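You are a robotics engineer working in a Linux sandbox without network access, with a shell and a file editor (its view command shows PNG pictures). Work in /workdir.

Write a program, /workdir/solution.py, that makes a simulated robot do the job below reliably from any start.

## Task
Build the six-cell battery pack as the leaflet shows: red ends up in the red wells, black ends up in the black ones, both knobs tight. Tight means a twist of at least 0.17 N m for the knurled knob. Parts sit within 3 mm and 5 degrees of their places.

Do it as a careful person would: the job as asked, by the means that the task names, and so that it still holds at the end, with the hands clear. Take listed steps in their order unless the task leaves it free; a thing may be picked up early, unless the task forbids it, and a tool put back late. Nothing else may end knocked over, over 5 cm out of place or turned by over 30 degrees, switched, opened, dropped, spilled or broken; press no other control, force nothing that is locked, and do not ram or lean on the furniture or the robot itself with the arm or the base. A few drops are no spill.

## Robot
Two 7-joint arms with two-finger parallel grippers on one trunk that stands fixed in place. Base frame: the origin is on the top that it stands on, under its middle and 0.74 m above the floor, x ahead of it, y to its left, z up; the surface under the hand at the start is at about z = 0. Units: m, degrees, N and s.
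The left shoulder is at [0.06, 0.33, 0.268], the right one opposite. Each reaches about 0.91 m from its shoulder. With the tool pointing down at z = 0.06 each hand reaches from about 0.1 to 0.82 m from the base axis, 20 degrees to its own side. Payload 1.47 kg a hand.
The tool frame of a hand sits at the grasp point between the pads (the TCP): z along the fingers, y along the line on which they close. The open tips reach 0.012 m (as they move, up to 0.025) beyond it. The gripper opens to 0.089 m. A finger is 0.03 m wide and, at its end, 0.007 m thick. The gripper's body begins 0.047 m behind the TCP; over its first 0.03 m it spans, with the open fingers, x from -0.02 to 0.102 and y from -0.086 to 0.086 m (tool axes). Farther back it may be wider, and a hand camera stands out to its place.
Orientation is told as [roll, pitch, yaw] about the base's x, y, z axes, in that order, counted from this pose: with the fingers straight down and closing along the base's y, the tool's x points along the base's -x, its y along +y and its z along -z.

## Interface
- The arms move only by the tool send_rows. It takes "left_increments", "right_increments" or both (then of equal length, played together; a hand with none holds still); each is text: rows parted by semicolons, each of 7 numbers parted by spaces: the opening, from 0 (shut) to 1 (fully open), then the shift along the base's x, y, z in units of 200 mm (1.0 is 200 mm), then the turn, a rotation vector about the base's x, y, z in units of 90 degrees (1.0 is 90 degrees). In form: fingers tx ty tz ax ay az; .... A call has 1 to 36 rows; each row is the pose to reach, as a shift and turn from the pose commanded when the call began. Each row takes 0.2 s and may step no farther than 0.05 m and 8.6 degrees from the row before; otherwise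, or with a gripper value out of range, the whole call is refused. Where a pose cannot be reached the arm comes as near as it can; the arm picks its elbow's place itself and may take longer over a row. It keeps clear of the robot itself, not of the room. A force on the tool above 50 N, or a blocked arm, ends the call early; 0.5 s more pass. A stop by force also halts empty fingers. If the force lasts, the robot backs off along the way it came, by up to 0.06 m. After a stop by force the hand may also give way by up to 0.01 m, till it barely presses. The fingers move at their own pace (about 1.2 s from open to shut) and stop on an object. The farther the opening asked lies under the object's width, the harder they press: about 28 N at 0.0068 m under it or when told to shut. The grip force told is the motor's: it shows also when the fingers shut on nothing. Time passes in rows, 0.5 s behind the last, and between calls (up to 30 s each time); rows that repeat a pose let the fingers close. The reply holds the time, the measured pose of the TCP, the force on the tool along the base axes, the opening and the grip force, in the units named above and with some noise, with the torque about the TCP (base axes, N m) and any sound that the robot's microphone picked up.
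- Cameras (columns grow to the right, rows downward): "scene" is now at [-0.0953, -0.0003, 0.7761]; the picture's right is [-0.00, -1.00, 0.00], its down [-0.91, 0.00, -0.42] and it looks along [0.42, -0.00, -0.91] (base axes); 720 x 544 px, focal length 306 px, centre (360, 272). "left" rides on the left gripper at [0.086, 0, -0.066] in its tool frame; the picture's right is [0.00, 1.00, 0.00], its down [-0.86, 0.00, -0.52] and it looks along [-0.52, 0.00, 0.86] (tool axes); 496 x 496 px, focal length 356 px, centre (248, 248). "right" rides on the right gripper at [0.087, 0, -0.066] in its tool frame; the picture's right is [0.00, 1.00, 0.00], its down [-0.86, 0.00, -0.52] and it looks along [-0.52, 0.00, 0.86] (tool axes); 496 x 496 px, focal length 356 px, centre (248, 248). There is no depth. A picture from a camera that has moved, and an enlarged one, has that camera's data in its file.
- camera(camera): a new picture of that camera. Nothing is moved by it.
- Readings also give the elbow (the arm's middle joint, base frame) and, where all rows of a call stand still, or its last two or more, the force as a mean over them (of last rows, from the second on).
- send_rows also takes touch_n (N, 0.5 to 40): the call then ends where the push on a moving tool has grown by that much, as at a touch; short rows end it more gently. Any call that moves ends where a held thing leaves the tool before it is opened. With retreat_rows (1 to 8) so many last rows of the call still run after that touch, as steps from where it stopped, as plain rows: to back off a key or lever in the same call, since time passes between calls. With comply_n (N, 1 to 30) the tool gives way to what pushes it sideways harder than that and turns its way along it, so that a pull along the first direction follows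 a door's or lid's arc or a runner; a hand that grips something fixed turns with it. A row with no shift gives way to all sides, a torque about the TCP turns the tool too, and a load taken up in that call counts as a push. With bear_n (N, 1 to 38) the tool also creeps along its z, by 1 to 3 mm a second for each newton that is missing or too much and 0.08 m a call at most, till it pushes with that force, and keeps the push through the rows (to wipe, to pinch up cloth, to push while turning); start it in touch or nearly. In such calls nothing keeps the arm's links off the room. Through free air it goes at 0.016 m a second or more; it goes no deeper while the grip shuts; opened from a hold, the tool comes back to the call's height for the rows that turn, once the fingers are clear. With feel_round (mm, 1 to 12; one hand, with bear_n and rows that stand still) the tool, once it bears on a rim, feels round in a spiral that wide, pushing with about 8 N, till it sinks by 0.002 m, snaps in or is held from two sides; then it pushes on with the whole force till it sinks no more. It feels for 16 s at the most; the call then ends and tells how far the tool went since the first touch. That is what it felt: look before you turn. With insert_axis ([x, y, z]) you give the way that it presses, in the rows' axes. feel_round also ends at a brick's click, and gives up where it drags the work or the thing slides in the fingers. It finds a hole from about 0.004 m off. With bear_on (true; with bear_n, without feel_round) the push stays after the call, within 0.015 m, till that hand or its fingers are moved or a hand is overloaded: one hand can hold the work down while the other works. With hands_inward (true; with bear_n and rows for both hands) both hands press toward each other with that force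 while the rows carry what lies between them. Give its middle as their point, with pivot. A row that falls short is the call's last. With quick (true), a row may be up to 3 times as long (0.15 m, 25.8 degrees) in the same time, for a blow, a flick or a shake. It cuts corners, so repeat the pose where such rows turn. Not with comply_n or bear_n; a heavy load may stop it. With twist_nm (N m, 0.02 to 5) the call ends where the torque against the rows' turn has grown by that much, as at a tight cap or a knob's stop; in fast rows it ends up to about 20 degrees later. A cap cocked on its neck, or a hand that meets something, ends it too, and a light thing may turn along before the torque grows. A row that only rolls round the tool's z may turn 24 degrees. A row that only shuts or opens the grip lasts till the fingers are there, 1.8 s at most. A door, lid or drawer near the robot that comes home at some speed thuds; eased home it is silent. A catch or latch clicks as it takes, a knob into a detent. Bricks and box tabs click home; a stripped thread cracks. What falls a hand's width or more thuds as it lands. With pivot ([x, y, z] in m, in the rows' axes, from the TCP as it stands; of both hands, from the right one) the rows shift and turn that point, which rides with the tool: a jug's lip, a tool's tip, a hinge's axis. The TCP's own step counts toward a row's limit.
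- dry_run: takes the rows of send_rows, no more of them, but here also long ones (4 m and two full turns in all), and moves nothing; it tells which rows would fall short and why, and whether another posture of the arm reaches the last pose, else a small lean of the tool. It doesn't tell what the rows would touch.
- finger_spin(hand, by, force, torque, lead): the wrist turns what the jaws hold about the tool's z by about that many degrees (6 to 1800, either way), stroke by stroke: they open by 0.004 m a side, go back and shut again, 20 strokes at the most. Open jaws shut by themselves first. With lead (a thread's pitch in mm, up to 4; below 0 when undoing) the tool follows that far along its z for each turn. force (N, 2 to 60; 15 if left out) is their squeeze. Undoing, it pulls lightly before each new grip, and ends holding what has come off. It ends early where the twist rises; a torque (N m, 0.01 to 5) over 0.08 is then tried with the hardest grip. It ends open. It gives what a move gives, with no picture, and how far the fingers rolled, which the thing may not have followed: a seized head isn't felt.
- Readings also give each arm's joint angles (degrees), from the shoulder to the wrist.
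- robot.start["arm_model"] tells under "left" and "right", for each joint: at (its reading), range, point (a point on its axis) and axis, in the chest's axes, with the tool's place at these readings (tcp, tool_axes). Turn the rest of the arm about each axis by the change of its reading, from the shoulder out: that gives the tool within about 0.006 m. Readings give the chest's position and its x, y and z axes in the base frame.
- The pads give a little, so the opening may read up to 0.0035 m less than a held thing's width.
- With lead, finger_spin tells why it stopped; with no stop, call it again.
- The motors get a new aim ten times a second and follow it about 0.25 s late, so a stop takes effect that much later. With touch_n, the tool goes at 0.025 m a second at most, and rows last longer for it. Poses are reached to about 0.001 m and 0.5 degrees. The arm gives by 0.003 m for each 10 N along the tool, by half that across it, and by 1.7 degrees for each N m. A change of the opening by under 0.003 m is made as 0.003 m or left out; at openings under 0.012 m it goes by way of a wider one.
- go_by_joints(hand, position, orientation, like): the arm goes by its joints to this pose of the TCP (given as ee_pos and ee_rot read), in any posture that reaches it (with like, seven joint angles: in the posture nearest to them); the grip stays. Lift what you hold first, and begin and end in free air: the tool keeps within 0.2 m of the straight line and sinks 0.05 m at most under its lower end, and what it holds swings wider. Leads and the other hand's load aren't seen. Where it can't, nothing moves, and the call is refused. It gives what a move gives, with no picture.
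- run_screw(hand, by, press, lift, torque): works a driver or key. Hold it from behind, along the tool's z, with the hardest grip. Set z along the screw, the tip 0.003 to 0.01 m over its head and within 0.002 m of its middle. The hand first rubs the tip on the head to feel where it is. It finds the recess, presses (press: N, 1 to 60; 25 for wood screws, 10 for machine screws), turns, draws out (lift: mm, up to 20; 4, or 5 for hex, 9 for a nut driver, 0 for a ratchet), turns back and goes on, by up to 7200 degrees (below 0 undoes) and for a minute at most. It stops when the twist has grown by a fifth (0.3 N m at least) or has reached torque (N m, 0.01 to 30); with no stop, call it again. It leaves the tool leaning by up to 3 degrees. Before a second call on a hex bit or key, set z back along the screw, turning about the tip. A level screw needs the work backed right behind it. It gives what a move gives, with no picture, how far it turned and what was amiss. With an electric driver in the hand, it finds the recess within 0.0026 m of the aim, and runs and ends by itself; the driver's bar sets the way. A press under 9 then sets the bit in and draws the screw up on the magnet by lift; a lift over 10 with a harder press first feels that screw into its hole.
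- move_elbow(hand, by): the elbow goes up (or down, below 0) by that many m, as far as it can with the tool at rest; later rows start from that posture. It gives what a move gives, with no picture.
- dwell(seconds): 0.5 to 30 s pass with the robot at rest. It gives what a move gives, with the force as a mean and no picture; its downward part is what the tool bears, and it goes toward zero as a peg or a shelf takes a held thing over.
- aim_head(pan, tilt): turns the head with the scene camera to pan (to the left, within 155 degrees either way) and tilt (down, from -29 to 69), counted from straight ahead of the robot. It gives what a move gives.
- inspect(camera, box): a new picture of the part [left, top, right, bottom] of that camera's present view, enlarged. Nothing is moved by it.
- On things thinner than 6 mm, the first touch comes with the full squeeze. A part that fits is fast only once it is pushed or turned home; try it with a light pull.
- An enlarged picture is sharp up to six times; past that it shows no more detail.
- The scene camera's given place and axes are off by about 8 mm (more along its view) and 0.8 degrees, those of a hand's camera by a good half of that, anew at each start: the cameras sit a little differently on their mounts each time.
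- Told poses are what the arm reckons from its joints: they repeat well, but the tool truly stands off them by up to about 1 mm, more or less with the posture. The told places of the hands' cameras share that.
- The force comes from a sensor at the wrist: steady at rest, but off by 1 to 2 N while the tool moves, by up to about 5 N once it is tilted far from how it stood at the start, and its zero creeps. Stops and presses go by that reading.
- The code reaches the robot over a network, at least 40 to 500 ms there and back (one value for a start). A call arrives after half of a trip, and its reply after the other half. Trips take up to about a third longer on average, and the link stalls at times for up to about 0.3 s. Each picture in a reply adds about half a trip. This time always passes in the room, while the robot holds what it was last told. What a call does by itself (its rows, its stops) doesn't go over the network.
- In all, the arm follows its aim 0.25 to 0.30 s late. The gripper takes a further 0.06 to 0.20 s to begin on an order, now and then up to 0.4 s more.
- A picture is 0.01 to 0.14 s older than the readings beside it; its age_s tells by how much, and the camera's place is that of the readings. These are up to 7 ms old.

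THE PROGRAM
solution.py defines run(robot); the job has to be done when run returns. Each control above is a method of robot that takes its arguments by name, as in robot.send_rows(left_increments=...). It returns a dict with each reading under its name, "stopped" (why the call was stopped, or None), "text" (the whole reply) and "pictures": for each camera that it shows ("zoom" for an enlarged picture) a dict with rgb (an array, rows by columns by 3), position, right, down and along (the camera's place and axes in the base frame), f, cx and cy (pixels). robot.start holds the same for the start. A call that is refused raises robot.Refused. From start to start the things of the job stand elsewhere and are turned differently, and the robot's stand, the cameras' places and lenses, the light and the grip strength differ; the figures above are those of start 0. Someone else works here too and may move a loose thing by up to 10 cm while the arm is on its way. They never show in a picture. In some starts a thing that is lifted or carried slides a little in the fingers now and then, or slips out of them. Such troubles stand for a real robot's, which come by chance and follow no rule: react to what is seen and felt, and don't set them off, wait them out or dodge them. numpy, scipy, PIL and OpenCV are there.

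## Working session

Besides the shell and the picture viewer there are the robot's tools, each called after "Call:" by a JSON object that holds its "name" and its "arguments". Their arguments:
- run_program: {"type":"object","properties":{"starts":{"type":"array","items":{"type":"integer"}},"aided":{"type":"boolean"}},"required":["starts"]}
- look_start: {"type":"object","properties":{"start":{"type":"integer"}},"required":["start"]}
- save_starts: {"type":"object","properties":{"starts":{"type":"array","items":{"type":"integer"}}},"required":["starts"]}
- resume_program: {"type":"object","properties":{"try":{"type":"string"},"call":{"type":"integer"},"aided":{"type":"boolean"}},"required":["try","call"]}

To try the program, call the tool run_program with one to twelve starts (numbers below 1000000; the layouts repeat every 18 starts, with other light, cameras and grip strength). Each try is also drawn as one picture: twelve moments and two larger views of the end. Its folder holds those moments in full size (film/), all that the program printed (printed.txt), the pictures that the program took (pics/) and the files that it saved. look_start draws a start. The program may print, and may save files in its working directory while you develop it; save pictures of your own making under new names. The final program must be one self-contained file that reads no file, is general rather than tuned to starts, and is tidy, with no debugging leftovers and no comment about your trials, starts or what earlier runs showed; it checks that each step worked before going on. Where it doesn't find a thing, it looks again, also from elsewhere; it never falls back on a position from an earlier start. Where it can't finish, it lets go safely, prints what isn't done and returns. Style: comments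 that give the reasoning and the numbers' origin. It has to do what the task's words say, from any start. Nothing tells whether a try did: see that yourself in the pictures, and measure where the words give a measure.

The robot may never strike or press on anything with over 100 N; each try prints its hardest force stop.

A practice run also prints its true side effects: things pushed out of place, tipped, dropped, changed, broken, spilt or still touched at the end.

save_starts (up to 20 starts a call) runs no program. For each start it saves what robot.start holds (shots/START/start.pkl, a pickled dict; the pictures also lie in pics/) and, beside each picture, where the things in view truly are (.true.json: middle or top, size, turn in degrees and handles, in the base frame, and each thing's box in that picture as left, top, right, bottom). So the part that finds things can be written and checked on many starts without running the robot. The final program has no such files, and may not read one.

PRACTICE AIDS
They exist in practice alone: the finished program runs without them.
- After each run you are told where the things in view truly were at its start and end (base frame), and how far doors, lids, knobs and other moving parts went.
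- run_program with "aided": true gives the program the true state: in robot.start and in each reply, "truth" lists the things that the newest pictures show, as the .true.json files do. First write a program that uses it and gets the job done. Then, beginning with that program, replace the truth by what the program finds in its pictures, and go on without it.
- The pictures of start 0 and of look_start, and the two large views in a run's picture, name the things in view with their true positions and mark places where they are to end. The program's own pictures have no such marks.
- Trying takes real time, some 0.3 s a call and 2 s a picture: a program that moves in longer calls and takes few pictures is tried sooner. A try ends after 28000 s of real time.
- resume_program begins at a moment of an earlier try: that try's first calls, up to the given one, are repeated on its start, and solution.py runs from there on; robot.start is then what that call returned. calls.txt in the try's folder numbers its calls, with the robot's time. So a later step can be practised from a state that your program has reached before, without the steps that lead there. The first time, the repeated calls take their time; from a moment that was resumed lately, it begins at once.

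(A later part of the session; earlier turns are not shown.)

```bash
cd /workdir && cat src/40_shapes.py src/45_calib.py src/50_hand.py
```

```text
# ---------------------------------------------------------------- the kit and the gripper
# Sizes in mm, from the task's text and from outlines fitted to close pictures of the parts.

PITCH = 25 * MM                    # between wells
WELLS = [(i * PITCH, j * PITCH) for i in (-1, 0, 1) for j in (-0.5, 0.5)]
POSTS = [(-48 * MM, 0), (48 * MM, 0)]
DECK = 38 * MM                     # the carrier's top face over the table
BOARD = 12 * MM                    # the board's top over the table
SHOULDER, STUD = 37 * MM, 76 * MM  # each post's step and tip over the carrier's top face
# Kit axes: origin in the middle of the carrier's top face, x along it to the robot's right, y away.
RINGS = [(-145, 15), (-205, 15), (-265, 15), (-120, 85), (-180, 85), (-240, 85)]
PINS = [(-165, -54), (-235, -54)]
CAMERA = pose(turn(Y, -31.15) @ np.array([[0, -1, 0], [1, 0, 0], [0, 0, 1.0]]), (86.5 * MM, 0, -66.1 * MM))
OPEN = 88.8 * MM
FOREARM = 58 * MM  # the radius kept free round the forearm and the wrist
LET_GO = 5 * MM    # opening by this much more than a part's width frees it


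def body(points, tint=None):
    return Piece(np.asarray(points) * MM, tint)


def mark(points, tint, facing=Z):
    return Piece(np.asarray(points) * MM, tint, facing)


def tip_reach(opening):
    """How far the finger tips reach beyond the TCP: they ride on 55 mm links."""
    return 12.5 * MM + np.sqrt(0.055 ** 2 - (opening / 2 - 8.8 * MM) ** 2) - 42.0 * MM


def finger_shape(opening):
    def plate(half_width, low, high, sides, corner):
        p = slab(half_width, (high - low) / 2, sides, corner)
        return np.column_stack([p[:, 0], p[:, 2], p[:, 1] + (low + high) / 2])

    tip, gap = tip_reach(opening) / MM, opening / 2 / MM
    shape = []
    for s in (-1, 1):
        shape += [body(plate(14.6, tip - 38.5, tip - 1.3, [s * gap, s * (gap + 2.05)], 2.8), "dark"),
                  body(plate(15.75, tip - 39.5, tip, [s * (gap + 2.05), s * (gap + 6.95)], 3.7), "dark"),
                  body(plate(7.6, tip - 45, tip - 7.1, [s * (gap + 6), s * (gap + 14)], 7), "dark"),
                  body(block((-17, s * (gap + 1), tip - 80), (17, s * (gap + 24), tip - 38)))]
    return shape


CARRIER = [mark(slab(56, 27, [0], 8), "light"), body(slab(55.5, 26.5, [-26, -0.5], 8))]
CARRIER += [body(block((-69, -8, -24), (-56, 8, -12)))]  # the amber tab
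CARRIER += [mark(ring(12.3, 0, np.array(well) / MM), "dark") for well in WELLS]
for _x in (-48, 48):
    CARRIER += [body(lathe([(5, 0), (5, 37)], (_x, 0), 12)), body(lathe([(3, 37), (3, 76)], (_x, 0), 12))]
BOARD_SHAPE = [body(block((-310, -90, -38), (310, 150, -26)), "gold"),
               body(block((-310, 142, -26), (310, 150, -4)), "gold")]
RING_SHAPE = [body(lathe([(14.3, -26), (14.3, -14)], at, 16)) for at in RINGS]


class Kind:
    """A sort of part: its look (main body first), its half sizes, and the ways in which it may come to rest.

    A stance is an axis of the part, a lean about it, and the span and step of the headings worth trying.
    """

    def __init__(self, name, count, shape, half, round_, stances):
        self.name, self.count, self.shape, self.round = name, count, shape, round_
        self.half = np.array(half) * MM
        self.size = 2 * np.linalg.norm(self.half[1:] if round_ else self.half)
        self.points = np.vstack([piece.points for piece in shape])
        self.stances = [turn(Z, yaw) @ turn(axis, lean) for axis, lean, span, step in stances
                        for yaw in range(0, span, step)]

    def depth(self, R):
        """How far the part reaches below its middle when it is turned like this."""
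        return -(self.points @ R[2]).min()


CELL = Kind("cell", 6, [
    body(lathe([(10.5, -23.1), (10.5, 20.9)]), "teal"),
    body(lathe([(10.5, 20.9), (10.5, 33.3), (9.8, 34.05)]), "red"),
    body(lathe([(10.5, -23.1), (10.5, -34.3), (9.8, -35)]), "dark"),
    body(lathe([(4.5, 34), (4.5, 35)], n=12)), mark(ring(8.65, -35.05), "light", -Z)], (10.5, 10.5, 35), True,
    [(X, 0, 1, 1), (X, 180, 1, 1), (X, 90, 360, 12), (X, 45, 360, 30), (X, 135, 360, 30)])
GRID = Kind("grid", 1, [body(slab(56, 27, [-7, 7], 8), "red")]
            + [mark(ring(11.1, 7, np.array(well) / MM), "dark") for well in WELLS]
            + [mark(ring(3, 7, (x, 0)), "dark") for x in (-48, 48)], (56, 27, 7), False,
            [(X, 0, 180, 6), (X, 88, 360, 12)])
BRIDGE = Kind("bridge", 3, [
    body(np.vstack([slab(10.9, 23.3, [-1.2, 5.1], 1.4), slab(10.5, 22.9, [-2.2, 6.1], 1),
                    slab(9.5, 21.9, [-2.6, 6.5])]), "blue"),
    mark(slab(4, 17.9, [6.5]), "red")]
    + [body(lathe([(9.7, -2.6), (9.7, -4.8), (8.2, -6.5)], (0, y)), "red") for y in (-12.5, 12.5)],
    (11, 23.5, 6.5), False,
    [(X, 0, 180, 12), (X, 180, 180, 12), (X, 30, 360, 20), (Y, 45, 360, 15), (Y, 90, 360, 15), (Y, 135, 360, 20)])
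COVER = Kind("cover", 1, [body(slab(55.8, 26.9, [-5, 5], 8), "dark"),
                          mark(slab(33, 14.75, [5]) - [0, 6.25, 0], "light"),
                          mark(slab(33.2, 6.4, [5]) + [0, 14.8, 0], "teal")]
             + [mark(ring(3, z, (x, 0)), "dark", Z * np.sign(z)) for x in (-48, 48) for z in (-5, 5)],
             (55.8, 26.9, 5), False, [(X, 0, 360, 6), (X, 180, 180, 6)])
KNOB = Kind("knob", 2, [body(lathe([(10.9, -6.5), (12.4, -5), (12.4, 5.4), (11.4, 6.5)]), "gold")],
            (12.4, 12.4, 6.5), True, [(X, 0, 1, 1), (X, 45, 360, 30), (X, 90, 180, 20)])
KINDS = (COVER, GRID, CELL, BRIDGE, KNOB)  # the big ones first: they hide the small ones
# ---------------------------------------------------------------- finding the kit, truing the cameras

LEVEL = (0.02, 0.02, 0.02, 0.3, 0.3, 10)  # for fit(): a thing known to lie level


def find_board(view):
    """The kit's axes, roughly: the board is the one wooden rectangle of its size on the table."""
    step = 4 * MM
    xs, ys = np.arange(0.06, 0.66, step), np.arange(-0.7, 0.7, step)
    level = np.stack(np.meshgrid(xs, ys, [BOARD], indexing="ij"), -1)[:, :, 0]
    uv = view.project(level)
    colours = view.colours(uv)
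    warm = _chroma(0, 2)(colours)
    wood = ((warm > np.median(warm) + 0.09) & view.inside(uv)).astype(np.float32) - 0.4
    best = (0.45, None)
    for yaw in range(-40, 41, 2):
        corners = slab(0.31, 0.12, [0])[[0, 1, 3, 2], :2] @ turn(Z, yaw - 90)[:2, :2].T / step
        half = np.ceil(np.abs(corners).max(0)).astype(int)
        stamp = cv2.fillConvexPoly(np.zeros(2 * half + 1, np.float32), (corners + half)[:, ::-1].astype(np.int32), 1)
        match = cv2.filter2D(wood, -1, stamp, borderType=cv2.BORDER_CONSTANT) / (0.6 * stamp.sum())
        if match.max() > best[0]:
            middle = level[np.unravel_index(match.argmax(), match.shape)]
            best = (match.max(), pose(turn(Z, yaw - 90), middle) @ pose(None, (0, -0.03, DECK - BOARD)))
    if best[1] is None:
        return None
    T, score = fit(BOARD_SHAPE + CARRIER, best[1], [view], (20, 14, 9, 6, 4), (0.03, 0.03, 0.03, 2, 2, 5), 3)
    return T if score > 0.4 else None


def levelled(T, z):
    return pose(turn(Z, heading(T[:3, 0])), (*T[:2, 3], z))


def true_camera(mount, carrier, finger_views, carrier_views, reaches):
    """Fits a hand camera's mount, and the carrier's pose with it; returns both and a score.

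    The fingers fix the camera's place on the hand; the carrier, seen from several sides, fixes its aim.
    """
    spread = np.array([5 * MM, 5 * MM, 8 * MM, *np.radians([0.5] * 3), 0.02, 0.02, 0.02, *np.radians([0.15, 0.15, 5])])
    start, score = carrier, 0.0
    for reach in reaches:
        sets = []
        for view, shape in finger_views + [(view, CARRIER) for view in carrier_views]:
            view.pose = view.told @ mount
            T = carrier if shape is CARRIER else view.tool
            scale = view.per_mm(T[:3, 3])
            sets.append((view, shape is CARRIER, scale, edges(shape, T, view, max(2.5, reach * scale))))
        for tight in (0.7, 0.4, 0.25):
            off = np.concatenate([mount[:3, 3], rotvec(mount[:3, :3]), carrier[:3, 3] - start[:3, 3],
                                  rotvec(carrier[:3, :3] @ start[:3, :3].T)])
            H, g, hits = np.diag(1 / spread ** 2), -off / spread ** 2, []
            for view, of_carrier, scale, (points, normals, found, weight) in sets:
                view.pose = view.told @ mount
                world = apply(carrier if of_carrier else view.tool, points)
                miss = ((found - view.project(world)) * normals).sum(1)
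                slope, axes = slopes(view, world, normals), view.told[:3, :3]
                J = np.hstack([-slope @ axes, -np.cross(world - view.eye, slope) @ axes,
                               slope * of_carrier, np.cross(world - carrier[:3, 3], slope) * of_carrier])
                noise = max(1.0, tight * reach * scale)
                w = weight * robust(miss, 1.5 * noise) / ((4 if of_carrier else 2) * noise) ** 2
                H, g = H + (J.T * w) @ J, g + J.T @ (w * miss)
                hits.append(((weight > 0) & (np.abs(miss) < 1.5)).sum() / max(len(miss), 1))
            step = np.linalg.solve(H, g)
            mount, carrier, score = nudged(mount, step[:6]), nudged(carrier, step[6:]), min(hits)
    return mount, carrier, score


def find_carrier(view, near):
    """The carrier's pose near a guess; starts a well's width apart keep the fit off the wrong well."""
    shifts = [near[:3, :3] @ (i * 0.012, j * 0.012, 0) for i in (-1, 0, 1) for j in (-1, 0, 1)]
    fits = [fit(CARRIER, shifted(near, s), [view], (8, 5, 3, 1.5), (0.02, 0.02, 0.02, 1, 1, 5), 9) for s in shifts]
    return max(fits, key=lambda f: f[1])


def white_of(view, carrier):
    """The camera's colour cast, from the bare corners of the carrier's top face."""
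    corners = np.array(list(itertools.product((-50, -45, 45, 50), (-20, -15, 15, 20), [0]))) * MM
    return np.median(hues(view.colours(view.project(apply(carrier, corners)))), 0)[:2]


def red_wells(view, carrier):
    """Which wells have a red ring: those whose red over green lies above the mean of all six."""
    rings = np.array([ring(11.8 * MM, 0, well) for well in WELLS])
    redness = np.median(hues(view.colours(view.project(apply(carrier, rings))))[..., 0], 1)
    return redness > redness.mean()
# ---------------------------------------------------------------- driving the robot

CRUISE = 0.16  # TCP height at which the finger tips pass 10 mm over the finished pack


class Trouble(Exception):
    """A step did not work; the job goes on from a fresh look."""


def zoom_box(view, point, span):
    """A box in the view round a point, `span` metres across there (pictures are sharp up to six times)."""
    aspect = view.size / view.size.min()
    half = np.clip(view.per_mm(point) * span / MM, view.size.min() / 6, view.size.min()) * aspect / 2
    middle = np.clip(view.project(point) + 0.5, half, view.size - half)
    return [int(round(v)) for v in (*(middle - half), *(middle + half))]


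class Hand:
    """One arm. Its poses are counted as its camera tells them, so that what it sees and where it goes agree."""

    def __init__(self, robot, side, readings):
        self.robot, self.side, self.readings = robot, side, readings
        start = robot.start
        axes = Rotation.from_matrix(np.array(start["chest axes"]).T).as_matrix()
        self.chain = Chain(start["arm_model"][side], pose(axes, start["chest position"]))
        self.out = np.sign(self.chain.shoulder[1])  # +1 for the left arm
        self.mount, self.bias, self.white = np.eye(4), np.zeros(3), np.zeros(2)
        self.asked = OPEN
        self.load = None  # a Part whose pose is in the tool's axes
        self.width = 0.0  # of the load, between the pads
        self.missed = []  # poses that the arm turned out not to reach
        self.wide = View(start["pictures"][side])
        self.note_offset(self.wide)
        # Out to the side with the upper arm plumb: it hides nothing from the head and leaves the other arm room.
        self.rest = pose(upright(45 * self.out), self.chain.shoulder * [1, 1, 0] + [0.22, 0.4 * self.out, 0.3])

    def read(self, name):
        return self.readings[f"{self.side}_{name}"]

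    def read_pose(self):
        return pose(Rotation.from_euler("xyz", self.read("ee_rot"), degrees=True).as_matrix() @ DOWN,
                    self.read("ee_pos"))

    def note_offset(self, view):
        view.tool = view.told @ inv(CAMERA)
        read = self.read_pose()
        self.offset = np.concatenate([view.tool[:3, 3] - read[:3, 3], rotvec(view.tool[:3, :3] @ read[:3, :3].T)])

    @property
    def pose(self):
        return nudged(self.read_pose(), self.offset)

    @property
    def opening(self):
        return self.read("opening")

    @property
    def force(self):
        return np.array(self.readings.get(f"{self.side}_mean force", self.read("ft_force")), float)

    def holds(self):
        """Whether the part that was taken is still between the pads, which give by up to 3.5 mm."""
        return self.load is not None and self.opening > self.width - 4.5 * MM

    def call(self, control, **arguments):
        try:
            reply = getattr(self.robot, control)(**arguments)
        except self.robot.Refused as refusal:
            raise Trouble(f"{control} was refused: {refusal}") from refusal
        if f"{self.side}_ee_pos" in reply:
            self.readings.update(reply)
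        DEV.call(self, control, arguments, reply)  # DEV
        return reply

    def rows(self, poses):
        """The arm takes its aims in whole millimetres and half degrees, so whole steps of these land nearest."""
        now, last, rows = self.pose, np.zeros(3), []
        for T in poses:
            spin = np.degrees(rotvec(T[:3, :3] @ now[:3, :3].T))
            last = min((spin, spin - 360 * unit(spin)), key=lambda v: np.linalg.norm(v - last))
            rows.append((self.asked / OPEN, *np.round((T[:3, 3] - now[:3, 3]) / MM) / 200, *np.round(2 * last) / 180))
        return {f"{self.side}_increments": ";".join(" ".join(f"{v:.6f}" for v in row) for row in rows)}

    def play(self, poses, **options):
        """Goes through the poses, a row each; returns why the move stopped early, or None."""
        poses = list(poses)
        while poses:
            # A row is a turn from the call's start; past half a circle that is a poor way to tell a lean.
            now = self.pose
            n = next((i for i, T in enumerate(poses[:36]) if apart(T, now)[1] > 170), 36)
            reply = self.call("send_rows", **self.rows(poses[:n]), **options)
            if any("out of reach" in key for key in reply):
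                self.missed.append(poses[-1])
                raise Trouble(f"the {self.side} arm fell short of a pose")
            if reply["stopped"]:
                return reply["stopped"]
            poses = poses[n:]
        return None

    def line(self, goal, speed=0.15, **options):
        """A straight move; rows last 0.2 s and may turn 8.6 degrees."""
        now = self.pose
        step = np.concatenate([goal[:3, 3] - now[:3, 3], rotvec(goal[:3, :3] @ now[:3, :3].T)])
        distance, degrees = apart(goal, now)
        n = int(np.ceil(max(distance / (0.2 * speed), degrees / 7, 1)))
        return self.play([nudged(now, step * k / n) for k in range(1, n + 1)] + [goal], **options)

    def go(self, goal, speed=0.15):
        """A straight move that should meet nothing."""
        stop = self.line(goal, speed)
        if stop:
            raise Trouble(f"the {self.side} arm was stopped: {stop}")

    def settle(self, goal, point=(0, 0, 0), speed=0.05):
        """Goes to the pose, till that point (tool axes) is as near to its place as the arm's steps allow."""
        for again in range(3):
            now = self.pose
            turned = again < 2 and np.degrees(np.abs(rotvec(goal[:3, :3] @ now[:3, :3].T))).max() > 0.35
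            R = (goal if turned else now)[:3, :3]
            aim = pose(R, apply(goal, point) - R @ point)
            if not turned and (np.abs(aim[:3, 3] - now[:3, 3]) < np.array([0.6 + 0.1 * again] * 2 + [1]) * MM).all():
                break
            self.go(aim, speed)

    def shift(self, by, speed=0.04):
        self.go(shifted(self.pose, by), speed)

    def feel(self, by, speed, push=3):
        """A straight move that ends at a touch of so many newtons; returns whether it did."""
        stop = self.line(shifted(self.pose, by), speed, touch_n=push)
        if stop and "as much as was asked" not in stop:
            raise Trouble(f"the {self.side} arm was stopped: {stop}")
        return bool(stop)

    def fingers(self, opening):
        self.asked = float(np.clip(opening, 0, OPEN))
        self.play([self.pose] * 3)

    def reaches(self, *stops):
        """Asks the robot whether the arm gets to these poses in turn, at cruising height between them."""
        poses, joints = [self.pose], self.read("joint angles")
        for stop in stops:
            up, across, down = self.route(poses[-1], joints, stop, CRUISE)
            poses += up[-1:] + across[::-1][::4][::-1] + down[-1:]
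            joints = self.chain.solve(stop)[0][0]
        return "every row is in reach" in self.call("dry_run", **self.rows(poses[1:37]))["text"]

    def strain(self, poses, world):
        """A cost for each pose, from nearness to the joints' limits and to things; infinite if it cannot be taken."""
        q, room = self.chain.solve(poses)
        arm = self.chain.forearm(q)
        other_arm = pillar(np.eye(4), self.chain.shoulder * [1, -1, 1] / MM, 90, 0, 700)
        gap = np.min([thing.distance(arm).min(1) for thing in world.solids() + [other_arm]], 0) - FOREARM
        # The arm chooses its own elbow, which shifts the last joint by some tens of degrees.
        room = np.minimum(room, (175 - np.abs(q[:, 6])) / 3)
        across = np.maximum(0, -self.out * poses[:, 1, 3])
        cost = 8 / np.maximum(room, 1) + 0.01 / (np.abs(gap) + 0.005) + 8 * across
        for T in self.missed:
            alike = np.einsum("nij,ij->n", poses[:, :3, :3], T[:3, :3]) > 1 + 2 * np.cos(np.radians(25))
            cost[alike & (np.linalg.norm(poses[:, :2, 3] - T[:2, 3], axis=1) < 0.04)] += 10
        return np.where((room > 5) & (gap > 0), cost, np.inf), q

    def look(self, point=None, span=0.1):
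        """A picture of the hand's camera, enlarged round the point if one is given."""
        if point is None:
            picture = self.call("camera", camera=self.side)["pictures"][self.side]
        else:
            self.wide.pose = self.pose @ CAMERA @ self.mount
            box = zoom_box(self.wide, point, span)
            picture = self.call("inspect", camera=self.side, box=box)["pictures"]["zoom"]
        view = View(picture, self.mount, self.bias, self.white)
        self.note_offset(view)
        view.fingers = [(piece, view.tool, 0.8 * MM) for piece in finger_shape(self.opening)]
        if self.load:
            view.held = [(piece, view.tool @ self.load.pose, 0.8 * MM) for piece in self.load.kind.shape
                         if piece.planes is not None]
        DEV.view(self.side, view)  # DEV
        return view

    def route(self, start, joints, goal, height):
        """Poses up to that height, across, and down to the goal, winding the wrist the way its joints allow."""
        first, last = self.chain.solve([start, goal])[0]
        first[6] = joints[6] + wrap(first[6] - joints[6])

        def split(R):
            lean = swing(-Z, R[:, 2])
            return rotvec(lean), heading(-(lean.T @ R)[:, 0])

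        by_joints = self.chain.forward(np.linspace(first, last, 24))[0]
        yaws = np.unwrap([split(R)[1] for R in by_joints], period=360)
        (lean0, yaw0), (lean1, yaw1) = split(start[:3, :3]), split(goal[:3, :3])
        winding = yaws[-1] - yaws[0]
        winding += wrap(yaw1 - yaw0 - winding)
        a, b = (np.append(T[:2, 3], max(T[2, 3], height)) for T in (start, goal))
        degrees = np.hypot(winding, np.degrees(np.linalg.norm(lean1 - lean0)))
        n = int(np.ceil(max(np.linalg.norm(b - a) / 0.03, degrees / 7, 1)))
        # The elbow folds up at about 0.2 m from the shoulder: swing round it rather than cut across.
        hub = self.chain.shoulder[:2]
        least = min(0.28, *(np.linalg.norm(p[:2] - hub) for p in (a, b)))
        across = []
        for f in np.arange(1, n + 1) / n:
            p = a + (b - a) * f
            p[:2] = hub + unit(p[:2] - hub) * max(np.linalg.norm(p[:2] - hub), least)
            lean = Rotation.from_rotvec(lean0 + (lean1 - lean0) * f).as_matrix()
            across.append(pose(lean @ turn(Z, yaw0 + winding * f) @ DOWN, p))

        def climb(T, z0, z1):
            steps = int(np.ceil(abs(z1 - z0) / 0.025 - 1e-6))
            return [pose(T[:3, :3], (*T[:2, 3], z)) for z in np.linspace(z0, z1, steps + 1)[1:]]

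        # Rows cut corners, so each corner's pose is given twice.
        up, down = climb(start, start[2, 3], a[2]), climb(goal, b[2], goal[2, 3])
        return up + up[-1:], across + across[-1:], down + down[-1:]
```

```bash
cd /workdir && cat src/55_world.py src/60_find.py
```

```text
# ---------------------------------------------------------------- what stands where

class Part:
    def __init__(self, kind, T, score=1.0):
        self.kind, self.pose, self.score = kind, T, score

    @property
    def middle(self):
        return self.pose[:3, 3]

    @property
    def tilt(self):
        return angle(self.pose[:3, 2], Z)

    def solid(self):
        return Solid(self.pose, self.kind.half, self.kind.round)


class Solid:
    """A box, or a cylinder about its z axis, to keep clear of."""

    def __init__(self, T, half, round_=False):
        self.back, self.half, self.round = inv(T), np.asarray(half, float), round_

    def distance(self, points):
        q = np.abs(apply(self.back, points))
        if self.round:
            q = np.stack([np.hypot(q[..., 0], q[..., 1]), q[..., 2]], -1) - self.half[1:]
        else:
            q = q - self.half
        return np.linalg.norm(np.maximum(q, 0), axis=-1) + np.minimum(q.max(-1), 0)


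def solid(T, low, high, round_=False):
    """The solid between two corners, given in mm in the axes of T."""
    low, high = np.array(low) * MM, np.array(high) * MM
    return Solid(T @ pose(None, (low + high) / 2), np.abs(high - low) / 2, round_)


def pillar(T, at, radius, low, high):
    return solid(T, (at[0] - radius, at[1] - radius, low), (at[0] + radius, at[1] + radius, high), True)


def skin(low, high, step):
    """Points on the faces of a box, in mm."""
    axes = [np.linspace(a, b, int(np.ceil(abs(b - a) / step)) + 1) for a, b in zip(low, high)]
    p = np.stack(np.meshgrid(*axes, indexing="ij"), -1).reshape(-1, 3)
    return p[((p == low) | (p == high)).any(1)]


def gripper_boxes(opening):
    """The gripper as boxes (mm, tool axes), each with the spacing of its test points."""
    tip, gap = tip_reach(opening) / MM, opening / 2 / MM
    boxes = [((-20, -54, -100), (20, 54, -47), 16), ((-30, -54, -150), (30, 54, -100), 20),
             ((-40, -40, -230), (40, 40, -150), 30), ((-44, -18, -92), (-22, 18, -60), 16),
             ((70, -13, -76), (102, 13, -47), 14), ((25, -5, -100), (75, 5, -68), 16)]
    for s in (-1, 1):
        boxes += [((-12.5, s * gap, tip - 3), (12.5, s * (gap + 7), tip), 3.6),
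                  ((-15.8, s * gap, tip - 17), (15.8, s * (gap + 7), tip - 2.5), 4),
                  ((-15.8, s * gap, tip - 40), (15.8, s * (gap + 7), tip - 21), 8),
                  ((-7.6, s * (gap + 7), tip - 40), (7.6, s * (gap + 14), tip - 7), 8),
                  ((-14, s * (gap + 2), tip - 55), (14, s * (gap + 24), tip - 40), 14),
                  ((-12, s * (gap + 14), tip - 85), (12, s * (gap + 42), tip - 55), 16)]
    return boxes


class Cloud:
    """Test points on a body, and how much room each wants: more where they lie far apart."""

    def __init__(self, points, wants=0.0):
        self.points, self.wants = points, np.broadcast_to(wants, len(points))
        clump = np.unique(np.floor(points / 0.04), axis=0, return_inverse=True)[1].ravel()
        self.clumps = [(points[clump == k], self.wants[clump == k]) for k in range(clump.max() + 1)]
        self.middles = np.array([p.mean(0) for p, _ in self.clumps])
        self.radii = np.array([(np.linalg.norm(p - p.mean(0), axis=1) + w).max() for p, w in self.clumps])

    def room(self, poses, solids, enough=12 * MM):
        """For each pose, the least room between the body and the solids, up to `enough`."""
        poses = np.asarray(poses).reshape(-1, 4, 4)
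        room = np.full(len(poses), enough)
        turns, places = np.swapaxes(poses[:, :3, :3], 1, 2), poses[:, None, :3, 3]
        # Clumps of points are tested as balls first; only those near a solid are tested point by point.
        balls = self.middles @ turns + places
        for thing in solids:
            near = thing.distance(balls) - self.radii < room[:, None]
            for k in np.flatnonzero(near.any(0)):
                who, (points, wants) = np.flatnonzero(near[:, k] & (room > 0)), self.clumps[k]
                if len(who):
                    room[who] = np.minimum(room[who], (thing.distance(points @ turns[who] + places[who]) - wants).min(1))
        return room


@functools.lru_cache(maxsize=64)
def gripper(*openings):
    """The space that the gripper takes at any of these openings."""
    boxes = {box for opening in openings for box in gripper_boxes(opening)}
    sets = [(skin(low, high, step), 0.3 * step if step > 8 else 0) for low, high, step in sorted(boxes)]
    return Cloud(np.vstack([p for p, _ in sets]) * MM, np.concatenate([np.full(len(p), r) for p, r in sets]) * MM)


@functools.lru_cache(maxsize=None)
def bulk(kind):
    """The space that a part takes."""
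    points = skin(-kind.half / MM, kind.half / MM, 6) * MM
    if kind.round:
        across = np.linalg.norm(points[:, :2], axis=1, keepdims=True)
        points[:, :2] *= np.minimum(1, kind.half[0] / np.maximum(across, 1e-9))
    return Cloud(points)


class World:
    """The kit's board and carrier, the loose parts, and those that are built in."""

    def __init__(self, board, shoulders):
        self.board = board    # the kit's axes, as they lie on the board
        self.carrier = board  # the carrier has a little play between its stops
        self.shoulders = shoulders
        self.loose, self.built = [], []

    def solids(self, but=None):
        B, C, base = self.board, self.carrier, np.eye(4)
        out = [solid(base, (-2000, -2000, -500), (2000, 2000, 0)),
               solid(B, (-310, -90, -60), (310, 150, -26)), solid(B, (-310, 142, -60), (310, 150, -4)),
               solid(C, (-56, -27, -60), (56, 27, 0)), solid(C, (-69, -8, -60), (-56, 8, -12)),
               solid(C, (-61, -32, -60), (61, 32, -18)),
               # Leaflets stand in a row behind the boards, 0.265 m high and leaning back by 28 degrees.
               solid(B @ pose(turn(X, -27), (0, 0.158, -DECK)), (-900, 0, -100), (900, 300, 305)),
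               solid(base, (-90, -40, 0), (55, 40, 700))]  # the head's mast
        out += [pillar(base, p / MM, 68, 0, 340) for p in self.shoulders]
        out += [pillar(B, at, 14.3, -60, -14) for at in RINGS] + [pillar(B, at, 4, -60, -20) for at in PINS]
        for at in np.array(POSTS) / MM:
            out += [pillar(C, at, 4.5, 0, 37), pillar(C, at, 3, 0, 76)]
        return out + [part.solid() for part in self.loose + self.built if part is not but]

    def blockers(self, but, near):
        """What may hide a part at that place from a camera."""
        out = [(piece, self.board, 0.5 * MM) for piece in RING_SHAPE]
        out += [(piece, self.board, -1.5 * MM) for piece in BOARD_SHAPE]
        if but is not CARRIER:
            out += [(piece, self.carrier, 0) for piece in CARRIER]
        out += [(piece, part.pose, 0) for part in self.loose + self.built if part is not but
                for piece in part.kind.shape]
        return [(piece, at, grow) for piece, at, grow in out if piece.planes is not None
                and np.linalg.norm((apply(at, piece.middle) - near)[:2]) < piece.radius + 0.11]

    def all(self, kind):
        return [part for part in self.loose + self.built if part.kind is kind]

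    def floor(self, point):
        """The height of the board or the table under a point."""
        x, y, _ = apply(inv(self.board), point)
        return BOARD if abs(x) < 0.31 and -0.09 < y < 0.15 else 0.0

    def within(self, point, span):
        """Whether the point lies between the robot and the leaflets, within `span` to either side."""
        x, y, _ = apply(inv(self.board), point)
        return abs(x) < span and y < 0.175 and point[0] > (0.085 if abs(point[1]) < 0.055 else 0.02)

    def over_pack(self, point):
        x, y, _ = apply(inv(self.carrier), point)
        return bool(abs(x) < 0.06 and abs(y) < 0.032)

    @property
    def top(self):
        """The height of the pack so far."""
        return max([DECK] + [part.middle[2] + part.kind.half[2] for part in self.built])
# ---------------------------------------------------------------- finding the parts

SURE = 0.5  # a true part scores 0.7 or more, a wrong guess under 0.4


def fill(mask, uv, value=1):
    cv2.fillConvexPoly(mask, cv2.convexHull(np.round(uv * 8).astype(np.int32)), value, shift=3)


def painted(shape, T, view, scale, corner, size):
    """The shape as the view would show it: each pixel holds its piece's number plus one."""
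    eye, out = apply(inv(T), view.eye), np.zeros(size[::-1], np.uint8)
    # The pieces are stacked along the part's z, so that gives the order in which they hide each other.
    for k in sorted(range(len(shape)), key=lambda k: shape[k].middle[2] * np.sign(eye[2])):
        piece = shape[k]
        if piece.facing is None or (eye - piece.middle) @ piece.facing > 0:
            fill(out, (view.project(apply(T, piece.points)) + 0.5) * scale - 0.5 - corner, k + 1)
    return out


class Sighting:
    """A view's evidence for each colour: 1 where it shows, below 0 where not, 0 where a known thing explains it."""

    def __init__(self, view, world, but=None):
        self.view = view
        self.evidence = {tint: np.where(mask, 1, -0.7).astype(np.float32) for tint, mask in view.paints().items()}
        for piece, T, _ in view.fingers:
            self.explain(piece.points, T, self.evidence)
        self.explain(CARRIER[2].points, world.carrier, ["gold"])
        self.explain(CARRIER[1].points, world.carrier, ["red", "dark"])
        for part in world.built + world.loose:
            if part is not but:
                self.account(part)

    def explain(self, points, T, tints):
        world = apply(T, points)
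        if ((world - self.view.eye) @ self.view.pose[:3, 2]).min() > 0.01:
            mask = np.zeros(self.view.size[::-1], np.uint8)
            fill(mask, self.view.project(world))
            width = 2 * int(1.5 * self.view.per_mm(world.mean(0))) + 3
            mask = cv2.dilate(mask, np.ones((width, width), np.uint8)) > 0
            for tint in tints:
                self.evidence[tint][mask] = 0

    def account(self, part):
        self.explain(part.kind.points, part.pose, {p.tint for p in part.kind.shape} & set(self.evidence))

    def matcher(self, kind, near, slack):
        """A function that slides a stance's picture about the point: it gives the best line of sight and its merit."""
        view = self.view
        tints = sorted({piece.tint for piece in kind.shape} & set(self.evidence))
        per_mm = view.per_mm(near)
        scale = min(1.0, 44 * MM / kind.size / per_mm)
        half, play = (int(np.ceil(v / MM * per_mm * scale)) + 2 for v in (0.62 * kind.size, slack))
        middle = np.round((view.project(near) + 0.5) * scale - 0.5)
        small = [cv2.resize(self.evidence[t], None, fx=scale, fy=scale, interpolation=cv2.INTER_AREA) for t in tints]
        shift = np.column_stack([np.eye(2), half + play - middle])
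        window = cv2.warpAffine(np.dstack(small), shift, (2 * (half + play) + 1,) * 2)
        # Marks that are only shades (holes, bare metal) say nothing about colour.
        table = np.array([[0] * len(tints)] + [[t == p.tint and (p.facing is None or t != "dark") for t in tints]
                                               for p in kind.shape], np.float32)

        def match(R):
            stamp = table[painted(kind.shape, pose(R, near), view, scale, middle - half, (2 * half + 1,) * 2)]
            _, merit, _, at = cv2.minMaxLoc(cv2.matchTemplate(window, stamp, cv2.TM_CCORR))
            return unit(view.ray(view.project(near) + (np.array(at) - play) / scale)), merit / (per_mm * scale) ** 2

        return match

    def agreement(self, kind, T):
        """How much of the part's main body (mm^2) has its colour, and how much of it should show."""
        view, main = self.view, kind.shape[0]
        rows, columns = np.nonzero(painted(kind.shape, T, view, 1, 0, view.size) == 1)
        stride = len(rows) // 500 + 1
        rows, columns = rows[::stride], columns[::stride]
        rays = view.ray(np.column_stack([columns, rows]))
        depth = main.crossing(apply(inv(T), view.eye), rays @ T[:3, :3], 0.5 * MM)[0]
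        evidence = self.evidence[main.tint][rows, columns][view.sees(view.eye + rays * depth[:, None])]
        return np.array([(evidence > 0).sum(), (evidence != 0).sum()]) * stride / view.per_mm(T[:3, 3]) ** 2


def identify(kind, sightings, near, slack, world, but=None, floor=None):
    """The part of that kind near the point, by its likeliest stances fitted to the edges; None if there is none."""
    views = [sighting.view for sighting in sightings]
    matchers = [sighting.matcher(kind, near, slack) for sighting in sightings]
    guesses = []
    for R in kind.stances:
        rays, merits = zip(*(match(R) for match in matchers))
        # Lines of sight are good to about 1 mm; the height at which the part would rest, to about 6 mm.
        across = [np.eye(3) - np.outer(ray, ray) for ray in rays]
        H, g = sum(across) + np.diag([0, 0, 1 / 36]), sum(A @ view.eye for A, view in zip(across, views))
        p = np.linalg.solve(H, g + Z * (BOARD + kind.depth(R)) / 36)
        lowest = apply(pose(R, p), kind.points[np.argmin(kind.points @ R[2])])
        level = np.abs(R[2]).max() > 0.98
        under = floor or world.floor(p if level else lowest)
        p = np.linalg.solve(H, g + Z * (under + kind.depth(R)) / 36)
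        miss = sum(np.linalg.norm(A @ (p - view.eye)) for A, view in zip(across, views))
        # One view cannot tell a lean from its mirror image; in doubt, a part lies level.
        guesses.append((sum(merits) * (1.08 if level else 1) / (1 + (miss / (12 * MM)) ** 2), pose(R, p)))
    guesses.sort(key=lambda guess: -guess[0])
    for view in views:
        view.blockers = world.blockers(but, near)
    most, best = guesses[0][0], None
    guesses = [(merit, T) for merit, T in guesses[:5] if merit > max(40, 0.8 * most)]
    for merit, T in guesses + ([(max(most, 40), but.pose)] if but else []):
        firm = (0.01, 0.01, 0.003, 6, 6, 15) if len(views) == 1 else (0.01, 0.01, 0.01, 20, 20, 20)
        T, score = fit(kind.shape, T, views, (4, 3, 2, 1.5, 1), firm, 3 if len(views) == 1 else 6)
        coloured, shown = np.sum([sighting.agreement(kind, T) for sighting in sightings], 0)
        score *= min(1, coloured / max(0.65 * shown, 1))
        # Better a guess that explains much of the picture than one that fits a corner of it.
        worth = score * np.sqrt(coloured * merit)
        if coloured > 60 and (best is None or worth > best[0]):
            best = (worth, Part(kind, T, score))
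    DEV.guess(kind, near, best and best[1])  # DEV
    if best is None or best[1].score < SURE:
        return None
    return laid_flat(face_up(best[1], views), views)


def face_up(part, views):
    """Tells a knob's two faces apart: only its underside has a dark hole, 5 mm wide."""
    if part.kind is KNOB:
        view, side = max(itertools.product(views, (1, -1)),
                         key=lambda o: o[1] * unit(o[0].eye - part.middle) @ part.pose[:3, 2])
        middle, face = (view.colours(view.project(apply(part.pose, lathe([(r, 6.5 * side) for r in radii]) * MM))).sum(1)
                        for radii in ((0.6, 1.3), (3.9, 4.4, 9)))
        DEV.hole(np.median(middle) / np.median(face))  # DEV
        if (np.median(middle) < 0.7 * np.median(face)) == (side > 0):
            part.pose = part.pose @ pose(turn(X, 180))
    return part


def laid_flat(part, views):
    """A part that seems nearly level most likely is level: fit it again, knowing that."""
    R = part.pose[:3, :3]
    k = np.abs(R[2]).argmax()
    if abs(R[2, k]) > np.cos(np.radians(8)) and (k == 2 or not part.kind.round):
        level = pose(swing(R[:, k], np.sign(R[2, k]) * Z) @ R, part.middle)
        T, score = fit(part.kind.shape, level, views, (1.5, 1), (0.01, 0.01, 0.002, 1e-3, 1e-3, 10))
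        if score > part.score - 0.1:
            part.pose = T
    return part


def spot(view, world, span):
    """Adds the parts that the view shows within `span` to either side of the carrier and that are not yet known."""
    sighting = Sighting(view, world)
    per_mm = view.per_mm(view.on_level(view.size / 2, BOARD))
    for kind in KINDS:
        evidence = sighting.evidence[kind.shape[0].tint]
        untried = np.ones(evidence.shape, bool)
        while sum(part.kind is kind for part in world.built) < kind.count:
            width = 2 * int((1.5 if kind.size < 0.1 else 1) * per_mm) + 1
            mask = cv2.morphologyEx(((evidence > 0) & untried).astype(np.uint8), cv2.MORPH_OPEN,
                                    np.ones((width, width), np.uint8))
            _, labels, stats, middles = cv2.connectedComponentsWithStats(mask)
            least = (70 if kind.size < 0.1 else 700) * per_mm ** 2
            whole = (stats[:, :2] > 2).all(1) & (stats[:, :2] + stats[:, 2:4] < view.size - 2).all(1)
            blobs = [k for k in np.argsort(-stats[:, 4]) if k and whole[k] and stats[k, 4] > least
                     and view.ray(middles[k])[2] < -0.3 and world.within(view.on_level(middles[k], 0.05), span)]
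            if not blobs:
                break
            k = blobs[0]
            slack = min(0.06, 0.3 * stats[k, 2:4].max() / per_mm * MM + 0.2 * kind.size)
            floors = [None] + [world.top] * world.over_pack(view.on_level(middles[k], world.top + 0.01))
            found = [identify(kind, [sighting], view.on_level(middles[k], (floor or 0) + 0.025), slack, world,
                              floor=floor) for floor in floors]
            found = [part for part in found if part and world.within(part.middle, span)
                     and all(other.solid().distance(part.middle) > 3 * MM for other in world.all(kind))]
            if found:
                world.loose.append(max(found, key=lambda part: part.score))
                sighting.account(world.loose[-1])
            else:
                untried[labels == k] = False
        # The kit holds only so many of each: the poorest fits beyond that number are something else.
        spare = len(world.all(kind)) - kind.count
        for part in sorted((p for p in world.loose if p.kind is kind), key=lambda p: p.score)[:max(spare, 0)]:
            world.loose.remove(part)
```

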